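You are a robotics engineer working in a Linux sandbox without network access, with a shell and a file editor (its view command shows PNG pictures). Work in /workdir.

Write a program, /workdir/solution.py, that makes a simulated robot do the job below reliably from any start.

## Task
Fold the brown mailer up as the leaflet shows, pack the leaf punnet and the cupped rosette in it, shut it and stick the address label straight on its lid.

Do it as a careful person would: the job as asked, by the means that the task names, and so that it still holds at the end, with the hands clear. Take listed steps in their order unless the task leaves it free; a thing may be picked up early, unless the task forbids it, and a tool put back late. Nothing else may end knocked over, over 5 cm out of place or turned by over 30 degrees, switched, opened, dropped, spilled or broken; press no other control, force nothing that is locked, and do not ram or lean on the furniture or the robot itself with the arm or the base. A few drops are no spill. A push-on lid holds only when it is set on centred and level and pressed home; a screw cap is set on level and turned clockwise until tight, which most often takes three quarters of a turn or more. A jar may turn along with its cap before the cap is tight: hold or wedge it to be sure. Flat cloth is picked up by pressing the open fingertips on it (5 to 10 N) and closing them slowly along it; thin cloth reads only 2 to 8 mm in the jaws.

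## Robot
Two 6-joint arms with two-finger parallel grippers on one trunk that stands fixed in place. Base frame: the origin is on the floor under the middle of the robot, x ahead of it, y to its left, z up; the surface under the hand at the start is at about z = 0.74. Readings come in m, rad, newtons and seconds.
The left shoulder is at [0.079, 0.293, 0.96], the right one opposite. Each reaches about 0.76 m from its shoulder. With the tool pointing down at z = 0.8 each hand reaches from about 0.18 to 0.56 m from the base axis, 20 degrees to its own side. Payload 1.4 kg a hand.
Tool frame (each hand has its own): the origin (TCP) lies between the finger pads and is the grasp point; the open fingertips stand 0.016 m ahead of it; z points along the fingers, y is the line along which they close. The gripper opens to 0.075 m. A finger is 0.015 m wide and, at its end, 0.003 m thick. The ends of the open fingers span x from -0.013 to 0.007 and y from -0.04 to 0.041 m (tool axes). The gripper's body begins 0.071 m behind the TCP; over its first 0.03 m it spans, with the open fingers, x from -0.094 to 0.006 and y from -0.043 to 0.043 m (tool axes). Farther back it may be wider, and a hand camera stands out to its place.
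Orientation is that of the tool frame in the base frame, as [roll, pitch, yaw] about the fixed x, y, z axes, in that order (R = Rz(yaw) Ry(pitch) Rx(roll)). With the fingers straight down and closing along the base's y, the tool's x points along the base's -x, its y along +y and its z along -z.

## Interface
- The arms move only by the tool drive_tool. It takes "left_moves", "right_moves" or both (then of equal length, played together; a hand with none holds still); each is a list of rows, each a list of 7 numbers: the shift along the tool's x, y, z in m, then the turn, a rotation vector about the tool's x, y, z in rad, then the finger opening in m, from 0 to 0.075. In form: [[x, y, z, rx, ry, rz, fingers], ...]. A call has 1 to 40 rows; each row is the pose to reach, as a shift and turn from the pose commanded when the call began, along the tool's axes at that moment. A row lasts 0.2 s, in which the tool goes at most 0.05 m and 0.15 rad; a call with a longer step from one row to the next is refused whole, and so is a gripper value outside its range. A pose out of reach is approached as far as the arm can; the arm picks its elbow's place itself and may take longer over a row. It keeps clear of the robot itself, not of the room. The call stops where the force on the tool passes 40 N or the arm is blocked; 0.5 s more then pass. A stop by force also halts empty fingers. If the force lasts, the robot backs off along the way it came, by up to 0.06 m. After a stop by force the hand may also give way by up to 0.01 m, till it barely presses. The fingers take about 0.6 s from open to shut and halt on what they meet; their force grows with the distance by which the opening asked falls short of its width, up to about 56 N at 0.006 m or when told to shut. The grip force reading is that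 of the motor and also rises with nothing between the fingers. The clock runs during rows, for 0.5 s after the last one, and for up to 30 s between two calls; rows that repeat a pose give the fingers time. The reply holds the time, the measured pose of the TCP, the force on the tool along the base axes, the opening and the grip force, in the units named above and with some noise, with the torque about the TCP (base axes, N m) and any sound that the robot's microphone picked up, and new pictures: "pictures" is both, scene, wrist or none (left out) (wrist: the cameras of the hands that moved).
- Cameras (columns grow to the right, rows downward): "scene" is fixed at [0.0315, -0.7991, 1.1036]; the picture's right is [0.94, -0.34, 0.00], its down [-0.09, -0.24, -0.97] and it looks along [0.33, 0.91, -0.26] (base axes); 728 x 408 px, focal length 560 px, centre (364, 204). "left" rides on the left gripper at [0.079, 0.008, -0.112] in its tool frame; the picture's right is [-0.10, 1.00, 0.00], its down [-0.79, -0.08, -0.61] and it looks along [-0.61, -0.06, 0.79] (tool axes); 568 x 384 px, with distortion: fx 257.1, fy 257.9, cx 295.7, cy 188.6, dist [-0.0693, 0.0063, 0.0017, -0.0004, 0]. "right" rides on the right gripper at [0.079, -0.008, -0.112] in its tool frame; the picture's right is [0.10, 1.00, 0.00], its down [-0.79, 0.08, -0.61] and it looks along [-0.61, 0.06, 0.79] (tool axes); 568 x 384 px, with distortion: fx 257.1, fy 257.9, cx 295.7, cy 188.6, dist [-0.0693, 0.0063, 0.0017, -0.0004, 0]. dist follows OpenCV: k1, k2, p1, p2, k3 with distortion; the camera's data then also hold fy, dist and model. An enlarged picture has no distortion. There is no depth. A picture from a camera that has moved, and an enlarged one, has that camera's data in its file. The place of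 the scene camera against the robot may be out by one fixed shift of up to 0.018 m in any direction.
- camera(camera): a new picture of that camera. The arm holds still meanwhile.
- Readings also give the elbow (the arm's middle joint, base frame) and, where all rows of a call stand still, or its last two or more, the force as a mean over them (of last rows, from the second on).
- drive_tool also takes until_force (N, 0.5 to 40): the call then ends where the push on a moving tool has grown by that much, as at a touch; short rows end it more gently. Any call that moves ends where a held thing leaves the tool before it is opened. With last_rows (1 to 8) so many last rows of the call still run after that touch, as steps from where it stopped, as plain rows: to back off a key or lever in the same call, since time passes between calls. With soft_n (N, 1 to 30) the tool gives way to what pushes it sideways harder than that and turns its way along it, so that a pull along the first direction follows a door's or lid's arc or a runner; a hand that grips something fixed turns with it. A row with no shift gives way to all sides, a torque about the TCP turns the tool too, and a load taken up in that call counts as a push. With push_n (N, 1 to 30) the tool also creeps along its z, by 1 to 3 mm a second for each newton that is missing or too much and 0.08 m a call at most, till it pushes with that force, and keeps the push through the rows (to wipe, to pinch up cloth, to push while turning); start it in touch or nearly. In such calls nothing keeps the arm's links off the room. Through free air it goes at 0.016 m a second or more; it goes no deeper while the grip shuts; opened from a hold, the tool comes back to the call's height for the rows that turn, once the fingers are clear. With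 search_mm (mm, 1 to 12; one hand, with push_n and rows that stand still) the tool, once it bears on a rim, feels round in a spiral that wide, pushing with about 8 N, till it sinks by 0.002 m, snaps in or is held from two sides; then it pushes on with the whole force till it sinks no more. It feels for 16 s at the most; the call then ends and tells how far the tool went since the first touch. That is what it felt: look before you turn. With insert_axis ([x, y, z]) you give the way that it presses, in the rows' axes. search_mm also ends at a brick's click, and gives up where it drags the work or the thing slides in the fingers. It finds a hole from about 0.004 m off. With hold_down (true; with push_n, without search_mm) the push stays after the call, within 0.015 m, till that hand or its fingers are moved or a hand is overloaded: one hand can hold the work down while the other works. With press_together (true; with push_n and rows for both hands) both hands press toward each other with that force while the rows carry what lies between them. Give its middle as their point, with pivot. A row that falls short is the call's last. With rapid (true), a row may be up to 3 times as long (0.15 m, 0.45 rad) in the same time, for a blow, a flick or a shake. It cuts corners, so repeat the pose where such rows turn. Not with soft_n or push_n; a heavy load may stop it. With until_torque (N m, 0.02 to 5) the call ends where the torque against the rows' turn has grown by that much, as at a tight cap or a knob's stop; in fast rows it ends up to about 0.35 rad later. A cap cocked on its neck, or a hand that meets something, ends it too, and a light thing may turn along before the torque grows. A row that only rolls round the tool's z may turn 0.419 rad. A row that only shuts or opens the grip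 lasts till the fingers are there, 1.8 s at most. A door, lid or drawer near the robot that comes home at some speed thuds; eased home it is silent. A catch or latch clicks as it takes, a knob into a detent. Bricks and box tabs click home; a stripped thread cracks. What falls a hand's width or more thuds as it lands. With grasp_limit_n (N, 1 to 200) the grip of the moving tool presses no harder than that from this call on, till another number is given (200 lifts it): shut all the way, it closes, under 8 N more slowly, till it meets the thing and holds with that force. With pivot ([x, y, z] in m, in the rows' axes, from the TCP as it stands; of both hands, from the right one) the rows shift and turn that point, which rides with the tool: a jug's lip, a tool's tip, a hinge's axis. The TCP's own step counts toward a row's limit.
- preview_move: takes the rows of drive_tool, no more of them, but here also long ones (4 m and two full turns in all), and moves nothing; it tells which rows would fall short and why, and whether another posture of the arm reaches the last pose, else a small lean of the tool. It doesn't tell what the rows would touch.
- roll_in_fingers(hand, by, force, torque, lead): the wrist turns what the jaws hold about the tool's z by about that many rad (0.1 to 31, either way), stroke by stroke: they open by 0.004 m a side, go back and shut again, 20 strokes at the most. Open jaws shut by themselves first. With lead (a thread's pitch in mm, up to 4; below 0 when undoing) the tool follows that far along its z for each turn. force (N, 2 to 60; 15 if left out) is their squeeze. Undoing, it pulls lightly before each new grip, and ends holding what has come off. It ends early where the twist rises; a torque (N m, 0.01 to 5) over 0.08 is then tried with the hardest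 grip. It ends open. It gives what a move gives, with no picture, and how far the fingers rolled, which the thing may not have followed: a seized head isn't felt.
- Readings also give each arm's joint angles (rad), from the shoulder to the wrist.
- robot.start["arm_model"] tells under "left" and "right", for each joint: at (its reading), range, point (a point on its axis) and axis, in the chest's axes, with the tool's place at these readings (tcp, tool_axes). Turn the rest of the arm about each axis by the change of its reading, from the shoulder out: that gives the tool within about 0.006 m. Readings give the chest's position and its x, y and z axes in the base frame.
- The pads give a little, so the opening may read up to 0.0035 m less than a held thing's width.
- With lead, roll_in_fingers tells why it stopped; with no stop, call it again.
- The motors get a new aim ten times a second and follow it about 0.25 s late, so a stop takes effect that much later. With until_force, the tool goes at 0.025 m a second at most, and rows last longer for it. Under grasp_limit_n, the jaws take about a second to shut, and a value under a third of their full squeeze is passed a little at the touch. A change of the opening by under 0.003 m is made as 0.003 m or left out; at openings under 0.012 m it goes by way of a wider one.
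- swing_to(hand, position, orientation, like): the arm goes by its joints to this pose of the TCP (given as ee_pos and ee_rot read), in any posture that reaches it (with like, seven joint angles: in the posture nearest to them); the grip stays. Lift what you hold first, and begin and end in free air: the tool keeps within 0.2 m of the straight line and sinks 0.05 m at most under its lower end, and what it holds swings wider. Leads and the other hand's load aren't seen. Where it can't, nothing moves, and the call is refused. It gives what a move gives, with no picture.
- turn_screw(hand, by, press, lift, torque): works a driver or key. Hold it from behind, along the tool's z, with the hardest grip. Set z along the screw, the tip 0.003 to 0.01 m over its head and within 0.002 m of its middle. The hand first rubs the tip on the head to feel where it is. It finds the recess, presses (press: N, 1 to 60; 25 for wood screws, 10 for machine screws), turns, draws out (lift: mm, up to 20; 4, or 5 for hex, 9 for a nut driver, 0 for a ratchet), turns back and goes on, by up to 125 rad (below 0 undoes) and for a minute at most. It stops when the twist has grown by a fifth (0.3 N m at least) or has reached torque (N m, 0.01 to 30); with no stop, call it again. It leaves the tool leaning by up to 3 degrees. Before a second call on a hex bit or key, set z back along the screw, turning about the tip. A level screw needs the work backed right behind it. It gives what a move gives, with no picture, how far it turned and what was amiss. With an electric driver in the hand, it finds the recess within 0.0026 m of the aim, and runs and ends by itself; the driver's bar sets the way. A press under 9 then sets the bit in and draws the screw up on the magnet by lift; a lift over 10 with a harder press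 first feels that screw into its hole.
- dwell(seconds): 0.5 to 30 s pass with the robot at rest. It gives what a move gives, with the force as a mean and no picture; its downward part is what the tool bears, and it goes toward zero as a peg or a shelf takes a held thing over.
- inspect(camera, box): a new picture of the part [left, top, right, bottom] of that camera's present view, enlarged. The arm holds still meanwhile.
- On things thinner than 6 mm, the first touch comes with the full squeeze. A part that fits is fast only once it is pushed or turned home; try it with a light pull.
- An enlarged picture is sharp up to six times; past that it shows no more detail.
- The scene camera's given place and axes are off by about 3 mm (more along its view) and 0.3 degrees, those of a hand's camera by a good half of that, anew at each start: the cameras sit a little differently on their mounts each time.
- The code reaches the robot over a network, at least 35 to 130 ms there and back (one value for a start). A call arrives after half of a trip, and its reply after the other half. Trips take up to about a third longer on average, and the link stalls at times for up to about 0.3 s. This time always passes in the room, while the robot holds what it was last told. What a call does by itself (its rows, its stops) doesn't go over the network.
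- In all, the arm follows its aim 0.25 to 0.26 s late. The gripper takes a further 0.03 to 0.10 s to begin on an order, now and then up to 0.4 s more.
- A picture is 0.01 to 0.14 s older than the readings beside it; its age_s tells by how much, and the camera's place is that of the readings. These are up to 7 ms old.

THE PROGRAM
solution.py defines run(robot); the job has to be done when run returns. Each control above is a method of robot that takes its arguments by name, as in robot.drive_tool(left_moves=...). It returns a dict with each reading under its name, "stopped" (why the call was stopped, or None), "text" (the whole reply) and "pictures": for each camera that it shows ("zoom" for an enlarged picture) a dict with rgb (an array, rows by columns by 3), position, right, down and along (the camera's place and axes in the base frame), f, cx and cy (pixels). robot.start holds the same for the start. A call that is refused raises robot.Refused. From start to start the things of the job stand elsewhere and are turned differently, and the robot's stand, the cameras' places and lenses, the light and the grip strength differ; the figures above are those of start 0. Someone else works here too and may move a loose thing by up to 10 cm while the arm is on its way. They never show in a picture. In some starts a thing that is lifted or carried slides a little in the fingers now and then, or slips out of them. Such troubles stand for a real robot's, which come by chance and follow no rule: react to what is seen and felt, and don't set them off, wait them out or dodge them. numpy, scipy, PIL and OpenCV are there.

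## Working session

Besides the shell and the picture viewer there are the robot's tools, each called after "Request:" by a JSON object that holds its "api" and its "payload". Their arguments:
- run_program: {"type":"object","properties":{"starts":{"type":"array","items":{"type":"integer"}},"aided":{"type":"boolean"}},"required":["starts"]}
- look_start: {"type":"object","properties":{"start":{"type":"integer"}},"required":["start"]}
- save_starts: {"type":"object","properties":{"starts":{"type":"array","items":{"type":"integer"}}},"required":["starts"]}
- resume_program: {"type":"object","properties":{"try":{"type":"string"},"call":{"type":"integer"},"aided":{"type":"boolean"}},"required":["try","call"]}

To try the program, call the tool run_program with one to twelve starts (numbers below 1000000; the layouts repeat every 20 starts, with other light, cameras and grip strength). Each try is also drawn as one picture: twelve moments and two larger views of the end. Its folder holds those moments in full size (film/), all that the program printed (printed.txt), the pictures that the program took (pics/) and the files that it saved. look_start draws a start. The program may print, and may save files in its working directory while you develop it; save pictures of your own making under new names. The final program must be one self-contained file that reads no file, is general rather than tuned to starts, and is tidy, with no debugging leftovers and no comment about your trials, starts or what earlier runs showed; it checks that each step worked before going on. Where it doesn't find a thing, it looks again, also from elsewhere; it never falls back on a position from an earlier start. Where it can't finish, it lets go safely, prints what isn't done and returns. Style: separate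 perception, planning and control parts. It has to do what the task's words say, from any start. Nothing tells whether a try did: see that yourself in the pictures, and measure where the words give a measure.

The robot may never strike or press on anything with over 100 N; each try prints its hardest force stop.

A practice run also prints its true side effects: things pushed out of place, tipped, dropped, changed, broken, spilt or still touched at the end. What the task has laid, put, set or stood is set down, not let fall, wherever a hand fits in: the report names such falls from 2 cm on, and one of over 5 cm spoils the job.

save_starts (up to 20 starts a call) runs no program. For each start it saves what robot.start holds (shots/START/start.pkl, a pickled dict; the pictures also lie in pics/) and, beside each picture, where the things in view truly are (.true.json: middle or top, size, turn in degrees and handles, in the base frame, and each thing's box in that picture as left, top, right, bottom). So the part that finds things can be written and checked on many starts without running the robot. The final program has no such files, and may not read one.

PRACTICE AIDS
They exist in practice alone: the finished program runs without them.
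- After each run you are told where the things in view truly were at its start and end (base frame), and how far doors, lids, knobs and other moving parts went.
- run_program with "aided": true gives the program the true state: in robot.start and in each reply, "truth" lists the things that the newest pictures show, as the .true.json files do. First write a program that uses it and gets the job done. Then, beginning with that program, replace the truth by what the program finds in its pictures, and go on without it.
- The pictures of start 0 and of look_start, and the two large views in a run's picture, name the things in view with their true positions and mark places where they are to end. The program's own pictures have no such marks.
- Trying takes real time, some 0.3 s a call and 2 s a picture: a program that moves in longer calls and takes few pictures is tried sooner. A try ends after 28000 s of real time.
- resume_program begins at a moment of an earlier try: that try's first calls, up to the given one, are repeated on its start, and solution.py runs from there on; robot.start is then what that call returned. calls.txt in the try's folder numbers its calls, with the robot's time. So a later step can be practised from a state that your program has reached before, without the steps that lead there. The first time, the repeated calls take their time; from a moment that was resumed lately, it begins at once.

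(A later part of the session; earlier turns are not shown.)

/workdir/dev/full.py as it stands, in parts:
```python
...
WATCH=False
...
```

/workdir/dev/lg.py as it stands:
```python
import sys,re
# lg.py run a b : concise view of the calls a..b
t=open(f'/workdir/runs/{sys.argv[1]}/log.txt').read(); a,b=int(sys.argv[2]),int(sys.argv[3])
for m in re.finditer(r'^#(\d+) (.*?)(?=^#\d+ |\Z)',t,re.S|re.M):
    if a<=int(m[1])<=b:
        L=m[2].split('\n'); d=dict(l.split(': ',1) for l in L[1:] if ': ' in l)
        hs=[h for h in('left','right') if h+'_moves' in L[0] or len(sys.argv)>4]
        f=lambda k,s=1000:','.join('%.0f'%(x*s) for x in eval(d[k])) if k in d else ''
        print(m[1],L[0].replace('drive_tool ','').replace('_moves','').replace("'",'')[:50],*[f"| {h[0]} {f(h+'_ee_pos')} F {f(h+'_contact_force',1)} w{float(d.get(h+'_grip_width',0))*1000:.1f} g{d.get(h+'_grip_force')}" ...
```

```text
truly, at the start (base frame, m): brown mailer middle [0.319, -0.107, 0.741], turned -66.0 degrees; leaf punnet middle [0.431, 0.259, 0.76], turned 173.0 degrees; brown mailer inside top [0.323, -0.105, 0.743], turned -66.0 degrees; cupped rosette middle [0.419, 0.16, 0.763], turned 173.0 degrees; address label middle [0.345, -0.481, 0.815], turned -77.0 degrees; brown mailer right outer wall middle [0.366, -0.212, 0.741], turned to -0.0 degrees (shut 90.0, open 0.0); brown mailer right wall top middle [0.38, -0.244, 0.741], turned to -0.0 degrees (shut 90.0, open 0.0); brown mailer right front ear middle [0.288, -0.232, 0.741], turned to -0.0 degrees (shut 90.0, open 0.0); brown mailer left back ear middle [0.35, 0.018, 0.741], turned to 0.0 degrees (shut 90.0, open 0.0); brown mailer left inner wall middle [0.245, 0.061, 0.741], turned to -0.0 degrees (shut 90.0, open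 0.0); brown mailer left wall top middle [0.258, 0.03, 0.741], turned to -0.0 degrees (shut 90.0, open 0.0); brown mailer right back ear middle [0.433, -0.167, 0.741], turned to 0.0 degrees (shut 90.0, open 0.0); brown mailer right inner wall middle [0.394, -0.275, 0.741], turned to -0.0 degrees (shut 90.0, open 0.0); brown mailer left outer wall middle [0.273, -0.002, 0.741], turned to -0.0 degrees (shut 90.0, open 0.0); brown mailer front wall middle [0.246, -0.139, 0.741], turned to 0.0 degrees (shut 90.0, open 0.0); brown mailer left lid wing middle [0.426, 0.045, 0.741], turned to 0.0 degrees (shut 90.0, open 0.0)
truly, at the end (base frame, m): brown mailer middle [0.388, -0.094, 0.741], turned -49.0 degrees; leaf punnet middle [0.431, 0.259, 0.76], turned 173.0 degrees; brown mailer inside top [0.391, -0.092, 0.743], turned -49.0 degrees; cupped rosette middle [0.366, -0.034, 0.765], turned -129.0 degrees; address label middle [0.345, -0.481, 0.815], turned -77.0 degrees; brown mailer tuck flap middle [0.426, -0.061, 0.927], turned to 0.2 degrees (shut 90.0, open 0.0); brown mailer lid middle [0.425, -0.061, 0.852], turned to -1.4 degrees (shut 90.0, open 0.0); brown mailer left lid wing middle [0.363, 0.01, 0.851], turned to -0.9 degrees (shut 90.0, open 0.0); brown mailer left wall top middle [0.335, -0.034, 0.805], turned to 89.9 degrees (shut 90.0, open 0.0); brown mailer right lid wing middle [0.487, -0.133, 0.852], turned to 1.1 degrees (shut 90.0, open 0.0); brown mailer left inner wall middle [0.337, -0.037, 0.774], turned to 89.4 degrees (shut 90.0, open 0.0); brown mailer right wall top middle [0.44, -0.155, 0.804], turned to 92.3 degrees (shut 90.0, open 0.0); brown mailer back wall middle [0.424, -0.062, 0.773], turned to 90.2 degrees (shut 90.0, open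 0.0); brown mailer left outer wall middle [0.333, -0.031, 0.773], turned to 89.6 degrees (shut 90.0, open 0.0); brown mailer front wall middle [0.351, -0.127, 0.773], turned to 89.6 degrees (shut 90.0, open 0.0); brown mailer right inner wall middle [0.438, -0.152, 0.774], turned to 87.0 degrees (shut 90.0, open 0.0)
truly, parts that move: brown mailer right outer wall turns from 90 (shut) to 0 (open) degrees: -0 at the start, -0.3 to 90.4 on the way, 89.6 at the end; brown mailer right wall top turns from 90 (shut) to 0 (open) degrees: -0 at the start, -0.3 to 98.8 on the way, 92.3 at the end; brown mailer right front ear turns from 90 (shut) to 0 (open) degrees: -0 at the start, -6 to 156.9 on the way, 89.4 at the end; brown mailer left back ear turns from 90 (shut) to 0 (open) degrees: 0 at the start, -22.2 to 158.9 on the way, 89.7 at the end; brown mailer left inner wall turns from 90 (shut) to 0 (open) degrees: -0 at the start, -0 to 110.5 on the way, 89.4 at the end; brown mailer left wall top turns from 90 (shut) to 0 (open) degrees: -0 at the start, -0 to 94.3 on the way, 89.9 at the end; brown mailer right back ear turns from 90 (shut) to 0 (open) degrees: 0 at the start, -22.2 to 154.8 on the way, 89.4 at the end; brown mailer right inner wall turns from 90 (shut) to 0 (open) degrees: -0 at the start, -0 to 110.1 on the way, 87 at the end
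packing the rosette: the left arm was stopped on its way; looking again
FAILED in packing Trouble('the mailer is lost')

start 25: the program ran to its end; ended at 1437 s after 591 calls; force stops 0; side effects: post box front is still touched; picture: runs/114_start25/film.png
truly, at the start (base frame, m): brown mailer middle [0.255, -0.011, 0.741], turned -82.0 degrees; leaf punnet middle [0.49, 0.351, 0.76], turned 130.0 degrees; brown mailer inside top [0.259, -0.011, 0.743], turned -82.0 degrees; cupped rosette middle [0.413, 0.287, 0.763], turned 130.0 degrees; address label middle [0.351, -0.38, 0.815], turned -96.0 degrees; brown mailer right outer wall middle [0.272, -0.125, 0.741], turned to -0.0 degrees (shut 90.0, open 0.0); brown mailer right front ear middle [0.191, -0.123, 0.741], turned to -0.0 degrees (shut 90.0, open 0.0); brown mailer right wall top middle [0.277, -0.159, 0.741], turned to -0.0 degrees (shut 90.0, open 0.0); brown mailer left back ear middle [0.318, 0.101, 0.741], turned to 0.0 degrees (shut 90.0, open 0.0); brown mailer right back ear middle [0.348, -0.1, 0.741], turned to 0.0 degrees (shut 90.0, open 0.0); brown mailer front wall middle [0.176, -0.023, 0.741], turned to 0.0 degrees (shut 90.0, open 0.0); brown mailer left wall top middle [0.233, 0.137, 0.741], turned to -0.0 degrees (shut 90.0, open 0.0); brown mailer back wall middle [0.335, 0.0, 0.741], turned to -0.0 degrees (shut 90.0, open 0.0); brown mailer left outer wall middle [0.238, 0.103, 0.741], turned to -0.0 degrees (shut 90.0, open 0.0); brown mailer left inner wall middle [0.228, 0.171, 0.741], turned to -0.0 degrees (shut 90.0, open 0.0); brown mailer right inner wall middle [0.282, -0.193, 0.741], turned to -0.0 degrees (shut 90.0, open 0.0)
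truly, at the end (base frame, m): brown mailer middle [0.393, -0.046, 0.742], turned -79.0 degrees; leaf punnet middle [0.49, 0.351, 0.76], turned 130.0 degrees; brown mailer inside top [0.397, -0.045, 0.743], turned -79.0 degrees; cupped rosette middle [0.413, 0.287, 0.763], turned 130.0 degrees; address label middle [0.351, -0.38, 0.815], turned -96.0 degrees; brown mailer right front ear middle [0.363, -0.155, 0.771], turned to -1.2 degrees (shut 90.0, open 0.0); brown mailer front wall middle [0.344, -0.055, 0.773], turned to 88.7 degrees (shut 90.0, open 0.0); brown mailer right outer wall middle [0.414, -0.159, 0.742], turned to 0.4 degrees (shut 90.0, open 0.0); brown mailer left lid wing middle [0.439, 0.059, 0.85], turned to 0.8 degrees (shut 90.0, open 0.0); brown mailer right wall top middle [0.421, -0.193, 0.742], turned to -0.3 degrees (shut 90.0, open 0.0); brown mailer right back ear middle [0.469, -0.134, 0.77], turned to -10.3 degrees (shut 90.0, open 0.0); brown mailer back wall middle [0.447, -0.036, 0.773], turned to 79.9 degrees (shut 90.0, open 0.0); brown mailer right lid wing middle [0.474, -0.127, 0.85], turned to 1.0 degrees (shut 90.0, open 0.0); brown mailer left inner wall middle [0.376, 0.045, 0.806], turned to 72.5 degrees (shut 90.0, open 0.0); brown mailer left wall top middle [0.37, 0.074, 0.794], turned to 40.7 degrees (shut 90.0, open 0.0); brown mailer lid middle [0.457, -0.034, 0.851], turned to 4.4 degrees (shut 90.0, open 0.0)
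truly, parts that move: brown mailer right outer wall turns from 90 (shut) to 0 (open) degrees: -0 at the start, -0.1 to 4.6 on the way, 0.4 at the end; brown mailer right front ear turns from 90 (shut) to 0 (open) degrees: -0 at the start, -7.7 to -0 on the way, -1.2 at the end; brown mailer right wall top turns from 90 (shut) to 0 (open) degrees: -0 at the start, -0.4 to 0.1 on the way, -0.3 at the end; brown mailer left back ear turns from 90 (shut) to 0 (open) degrees: 0 at the start, -28.9 to 158.3 on the way, 89.2 at the end; brown mailer right back ear turns from 90 (shut) to 0 (open) degrees: 0 at the start, -28.9 to 0.4 on the way, -10.3 at the end; brown mailer front wall turns from 90 (shut) to 0 (open) degrees: 0 at the start, 0 to 97.4 on the way, 88.7 at the end; brown mailer left wall top turns from 90 (shut) to 0 (open) degrees: -0 at the start, -0.2 to 79.2 on the way, 40.7 at the end; brown mailer back wall turns from 90 (shut) to 0 (open) degrees: -0 at the start, -0 to 148.6 on the way, 79.9 at the end
the left back ear fold: the front wall is not between the fingers; looking again
FAILED in folding the sides Trouble('the left wall did not work')

start 27: the program ran to its end; ended at 2144 s after 859 calls; force stops 3, the hardest at 112 N; side effects: none; picture: runs/114_start27/film.png
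truly, at the start (base frame, m): brown mailer middle [0.248, -0.111, 0.741], turned -85.0 degrees; leaf punnet middle [0.472, 0.195, 0.76], turned 174.0 degrees; brown mailer inside top [0.252, -0.111, 0.743], turned -85.0 degrees; cupped rosette middle [0.461, 0.095, 0.763], turned 174.0 degrees; address label middle [0.309, -0.474, 0.815], turned -103.0 degrees; brown mailer right wall top middle [0.262, -0.261, 0.741], turned to -0.0 degrees (shut 90.0, open 0.0); brown mailer right inner wall middle [0.265, -0.295, 0.741], turned to -0.0 degrees (shut 90.0, open 0.0); brown mailer right outer wall middle [0.258, -0.226, 0.741], turned to -0.0 degrees (shut 90.0, open 0.0); brown mailer right back ear middle [0.336, -0.205, 0.741], turned to 0.0 degrees (shut 90.0, open 0.0); brown mailer right front ear middle [0.178, -0.22, 0.741], turned to -0.0 degrees (shut 90.0, open 0.0); brown mailer right lid wing middle [0.415, -0.191, 0.741], turned to 0.0 degrees (shut 90.0, open 0.0); brown mailer back wall middle [0.328, -0.104, 0.741], turned to -0.0 degrees (shut 90.0, open 0.0); brown mailer front wall middle [0.168, -0.119, 0.741], turned to 0.0 degrees (shut 90.0, open 0.0); brown mailer lid middle [0.407, -0.097, 0.741], turned to -0.0 degrees (shut 90.0, open 0.0); label feeder middle [0.355, -0.484, 0.777], turned -103.0 degrees; brown mailer tuck flap middle [0.481, -0.09, 0.741], turned to -0.0 degrees (shut 90.0, open 0.0)
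truly, at the end (base frame, m): brown mailer middle [0.318, -0.133, 0.741], turned -33.0 degrees; leaf punnet middle [0.347, -0.147, 0.751], turned -124.0 degrees; cupped rosette middle [0.293, -0.099, 0.754], turned -25.0 degrees; address label middle [0.309, -0.474, 0.815], turned -103.0 degrees; brown mailer tuck flap middle [0.304, -0.155, 0.902], turned to 0.2 degrees (shut 90.0, open 0.0); brown mailer lid middle [0.328, -0.117, 0.842], turned to 36.0 degrees (shut 90.0, open 0.0); brown mailer right lid wing middle [0.379, -0.171, 0.828], turned to 90.1 degrees (shut 90.0, open 0.0); brown mailer right wall top middle [0.385, -0.177, 0.805], turned to 83.2 degrees (shut 90.0, open 0.0); brown mailer left lid wing middle [0.258, -0.093, 0.828], turned to 91.5 degrees (shut 90.0, open 0.0); brown mailer back wall middle [0.344, -0.092, 0.773], turned to 91.0 degrees (shut 90.0, open 0.0); brown mailer right inner wall middle [0.382, -0.175, 0.775], turned to 96.1 degrees (shut 90.0, open 0.0); brown mailer right outer wall middle [0.388, -0.178, 0.773], turned to 89.6 degrees (shut 90.0, open 0.0); brown mailer left wall top middle [0.25, -0.09, 0.805], turned to 88.6 degrees (shut 90.0, open 0.0); brown mailer front wall middle [0.291, -0.174, 0.773], turned to 90.3 degrees (shut 90.0, open 0.0); brown mailer left back ear middle [0.265, -0.067, 0.771], turned to 89.4 degrees (shut 90.0, open 0.0); brown mailer left inner wall middle [0.253, -0.092, 0.774], turned to 90.8 degrees (shut 90.0, open 0.0)
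truly, parts that move: brown mailer right wall top turns from 90 (shut) to 0 (open) degrees: -0 at the start, -0.4 to 83.6 on the way, 83.2 at the end; brown mailer right inner wall turns from 90 (shut) to 0 (open) degrees: -0 at the start, -0 to 111.4 on the way, 96.1 at the end; brown mailer right outer wall turns from 90 (shut) to 0 (open) degrees: -0 at the start, -0 to 90.5 on the way, 89.6 at the end; brown mailer right back ear turns from 90 (shut) to 0 (open) degrees: 0 at the start, -15.2 to 165.6 on the way, 89.4 at the end; brown mailer right front ear turns from 90 (shut) to 0 (open) degrees: -0 at the start, -6 to 158.8 on the way, 89.4 at the end; brown mailer right lid wing turns from 90 (shut) to 0 (open) degrees: 0 at the start, 0 to 152.6 on the way, 90.1 at the end; brown mailer back wall turns from 90 (shut) to 0 (open) degrees: -0 at the start, -0 to 143.5 on the way, 91 at the end; brown mailer front wall turns from 90 (shut) to 0 (open) degrees: 0 at the start, 0 to 96.2 on the way, 90.3 at the end
the left wall: a move was stopped: None; looking again
shutting the lid: a move was stopped: stopped in row 10 (left hand): the force on the tool passed its limit at 112 N (the readings are from after the stop); the commanded pose is now the measured one; looking again
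FAILED in shutting the lid Trouble('the mailer is lost')

start 33: the program ran to its end; ended at 1948 s after 846 calls; force stops 0; side effects: none; picture: runs/114_start33/film.png
truly, at the start (base frame, m): brown mailer middle [0.354, 0.104, 0.741], turned -87.0 degrees; leaf punnet middle [0.504, 0.366, 0.76], turned 53.0 degrees; brown mailer inside top [0.358, 0.105, 0.743], turned -87.0 degrees; cupped rosette middle [0.424, 0.427, 0.763], turned 53.0 degrees; address label middle [0.445, -0.249, 0.815], turned -119.0 degrees; brown mailer right front ear middle [0.281, -0.001, 0.741], turned to -0.0 degrees (shut 90.0, open 0.0); brown mailer right outer wall middle [0.361, -0.01, 0.741], turned to -0.0 degrees (shut 90.0, open 0.0); brown mailer right wall top middle [0.363, -0.045, 0.741], turned to -0.0 degrees (shut 90.0, open 0.0); brown mailer right inner wall middle [0.365, -0.079, 0.741], turned to -0.0 degrees (shut 90.0, open 0.0); brown mailer front wall middle [0.274, 0.1, 0.741], turned to 0.0 degrees (shut 90.0, open 0.0); brown mailer right back ear middle [0.439, 0.008, 0.741], turned to 0.0 degrees (shut 90.0, open 0.0); brown mailer left wall top middle [0.345, 0.254, 0.741], turned to -0.0 degrees (shut 90.0, open 0.0); brown mailer left inner wall middle [0.343, 0.288, 0.741], turned to -0.0 degrees (shut 90.0, open 0.0); brown mailer back wall middle [0.434, 0.109, 0.741], turned to -0.0 degrees (shut 90.0, open 0.0); brown mailer left front ear middle [0.269, 0.201, 0.741], turned to -0.0 degrees (shut 90.0, open 0.0); brown mailer left outer wall middle [0.347, 0.219, 0.741], turned to -0.0 degrees (shut 90.0, open 0.0)
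truly, at the end (base frame, m): brown mailer middle [0.399, -0.009, 0.741], turned -105.0 degrees; leaf punnet middle [0.392, -0.039, 0.751], turned -13.0 degrees; cupped rosette middle [0.409, 0.023, 0.754], turned 37.0 degrees; address label middle [0.392, -0.033, 0.804], turned -105.0 degrees; label feeder middle [0.486, -0.271, 0.777], turned -119.0 degrees; small brown potting board middle [0.464, 0.396, 0.746], turned 53.0 degrees; brown mailer right wall top middle [0.378, -0.086, 0.805], turned to 82.3 degrees (shut 90.0, open 0.0); brown mailer right outer wall middle [0.377, -0.09, 0.773], turned to 89.6 degrees (shut 90.0, open 0.0); brown mailer right inner wall middle [0.379, -0.083, 0.775], turned to 97.0 degrees (shut 90.0, open 0.0); brown mailer right lid wing middle [0.382, -0.078, 0.779], turned to 93.3 degrees (shut 90.0, open 0.0); brown mailer right front ear middle [0.351, -0.079, 0.772], turned to 89.4 degrees (shut 90.0, open 0.0); brown mailer left wall top middle [0.42, 0.068, 0.805], turned to 87.9 degrees (shut 90.0, open 0.0); brown mailer left front ear middle [0.393, 0.076, 0.772], turned to 89.4 degrees (shut 90.0, open 0.0); brown mailer left outer wall middle [0.421, 0.072, 0.773], turned to 89.6 degrees (shut 90.0, open 0.0); brown mailer left inner wall middle [0.419, 0.065, 0.774], turned to 91.4 degrees (shut 90.0, open 0.0); brown mailer left lid wing middle [0.419, 0.059, 0.779], turned to 93.4 degrees (shut 90.0, open 0.0)
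truly, parts that move: brown mailer right front ear turns from 90 (shut) to 0 (open) degrees: -0 at the start, -0.8 to 159.2 on the way, 89.4 at the end; brown mailer right outer wall turns from 90 (shut) to 0 (open) degrees: -0 at the start, -0.3 to 90.5 on the way, 89.6 at the end; brown mailer right wall top turns from 90 (shut) to 0 (open) degrees: -0 at the start, -0.2 to 91.4 on the way, 82.3 at the end; brown mailer right inner wall turns from 90 (shut) to 0 (open) degrees: -0 at the start, -0 to 110.4 on the way, 97 at the end; brown mailer front wall turns from 90 (shut) to 0 (open) degrees: 0 at the start, 0 to 97.7 on the way, 89.2 at the end; brown mailer right back ear turns from 90 (shut) to 0 (open) degrees: 0 at the start, -28 to 156.5 on the way, 89.4 at the end; brown mailer left wall top turns from 90 (shut) to 0 (open) degrees: -0 at the start, -0.2 to 98.2 on the way, 87.9 at the end; brown mailer left inner wall turns from 90 (shut) to 0 (open) degrees: -0 at the start, -0 to 110.6 on the way, 91.4 at the end
the left back ear fold: the front wall is not between the fingers; looking again
done sticking the label on
```

```bash
cd /workdir/dev
cat > w.sh <<'E'
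#!/bin/bash
# w.sh run from-pattern [lines] [cols]: with the WATCH lines
sed -n "/$2/,\$p" /workdir/runs/$1/dev.txt | grep -vE 'spring|^  site|^$|left the tool' | sed -E 's/ t=[0-9]*$//; s/^ +//; s/ track / /; s/out of reach, approached as far as the arm can: row [0-9]*//; s/ (F|B)=(89|90|91)//g; s/ [rl][fb]e[=?](9[0-9]|8[5-9])//g; s/ BAD//; s/stopped in row.*passed its limit/FORCE/; s/\(the readings.*//; s/ (r|l)(fe|be|i|t)[+-]([0-9]|1[0-5])\b//g' | cut -c1-${4:-150} | head -${3:-40}
E
chmod +x w.sh; ./w.sh 114_start27 'bend_flap' 14; N=$(grep -oE '!! [0-9]+ stopped.*112' ../runs/114_start27/dev.txt | awk '{print $2}'); python3 lg.py 114_start27 $((N-9)) $((N+6)) b | grep -v inspect | cut -c1-150; grep "!!" ../runs/114_start27/dev.txt | grep -v "left the tool" | cut -c1-160
```

```text
#809 bend_flap 
#814 l2 s=0.56 L=60 lw=92 rw=91 (425 -83 0 -90.7) | -0.5 0.3 -0.4 0.0°  
#814 left stroke on lid cost 0.2 
#820 -23,172,-9 / -22,173,-9 lag -0,0,-0 w0 B?91 L=60 lw=92 rw=91 (425 -83 0 -90.7)
#822 -23,170,-4 / -20,173,-1 lag -2,4,3 w0 B?91 L=60 lw=92 rw=91 (425 -83 0 -90.7)
#826 left stroke on lid cost 16.3 {'stretch': 4}
#828 -37,110,-8 / -20,173,-2 lag -11,1,-14 w0 L=36 lw=92 rw=90 (377 -110 0 -63.7)
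#831 -39,96,3 / -20,173,-2 lag -13,-3,-17 w0 L=36 lw=92 rw=90 (373 -112 0 -62.1)
#833 -4,70,-35 / -20,173,-2 lag -8,5,-16 w69 F?90 L=35 lw=92 rw=90 (341 -125 -0 -45.6)
#835 -7,74,-42 / -20,173,-2 lag -11,8,-8 w69 F?90 L=35 lw=92 rw=90 (340 -125 -0 -45.6)
!! 836 FORCE at 112 N 
TROUBLE a move was stopped: FORCE at 112 N 
#850 r5 s=0.11 L=36 lw=92 rw=90 (317 -142 -0 -33.3) | 67.2 147.3 -0.1 -58.8° T-66 L-5 the mailer is not where it was expected
#859 r5 s=0.13 L=36 lw=92 rw=90 (315 -142 -0 -34.7) | -0.8 133.6 0.1 -89.7° T+6 L+111 the mailer is not where it was expected
827 {left: 15} | l 410,-29,816 F -3,2,1 w0.0 g46.6 | r 346,-376,1035 F -2,1,-2 w27.2 g0.0
829 {left: 16} | l 410,-29,801 F -2,2,1 w0.0 g46.4 | r 346,-376,1035 F -2,1,-3 w27.2 g0.0
830 dwell {seconds: 4} | l 408,-29,800 F -4,2,-0 w0.0 g46.2 | r 346,-376,1035 F -2,1,-1 w27.2 g0.1
832 {left: 14} | l 383,-30,811 F 4,-2,-1 w69.4 g0.1 | r 346,-376,1036 F -1,-0,-2 w27.2 g0.0
834 {left: 4} | l 380,-24,810 F 4,1,20 w69.4 g0.0 | r 346,-377,1036 F -2,0,-1 w27.2 g0.1
836 {left: 10} | l 345,4,767 F 0,0,-1 w66.0 g0.0 | r 346,-376,1036 F 1,0,0 w27.2 g0.1 stopped in row 10 (left hand): the force on the tool passed its 
837 {left: 5} | l 350,-2,776 F 0,-1,-1 w66.0 g0.0 | r 347,-376,1036 F -0,0,1 w27.2 g0.1
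838 {left: 4, grasp_limit_n: 200} | l 351,-2,776 F 0,-0,-1 w72.1 g0.0 | r 347,-376,1036 F -0,1,-0 w27.2 g0.1
839 {left: 10} | l 353,12,860 F -0,-1,-1 w72.1 g0.0 | r 347,-376,1036 F 0,-0,-0 w27.2 g0.1
840 {left: 18} | l 328,393,1029 F 1,0,-2 w72.1 g0.0 | r 347,-376,1036 F -1,0,-1 w27.2 g0.1
841 {right: 4} | l 328,393,1029 F -0,-0,-2 w72.1 g0.1 | r 348,-373,1035 F 2,-0,2 w27.2 g0.1
842 {right: 17} | l 329,393,1030 F 1,-0,-2 w72.1 g0.1 | r 347,-96,975 F 0,0,1 w27.2 g0.0
  !! 383 stopped in row 1 (left hand): the force on the tool passed its limit at 40 N (the readings are from after the stop); the commanded pose is now the meas
  !! 572 stopped in row 1 (right hand): the force on the tool passed its limit at 40 N (the readings are from after the stop); the commanded pose is now the mea
  !! 575 None ["left hand out of reach, approached as far as the arm can: row 1 (row 1: the arm can't take that pose from this posture; short by 0.0 m and 0.052
  !! 579 None ["left hand out of reach, approached as far as the arm can: row 1 (row 1: the arm can't take that pose from this posture; short by 0.0 m and 0.052
  !! 583 None ['left hand out of reach, approached as far as the arm can: row 1 (row 1: the arm would meet the other arm; short by 0.006 m and 0.017 rad)']
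  !! 836 stopped in row 10 (left hand): the force on the tool passed its limit at 112 N (the readings are from after the stop); the commanded pose is now the me
```

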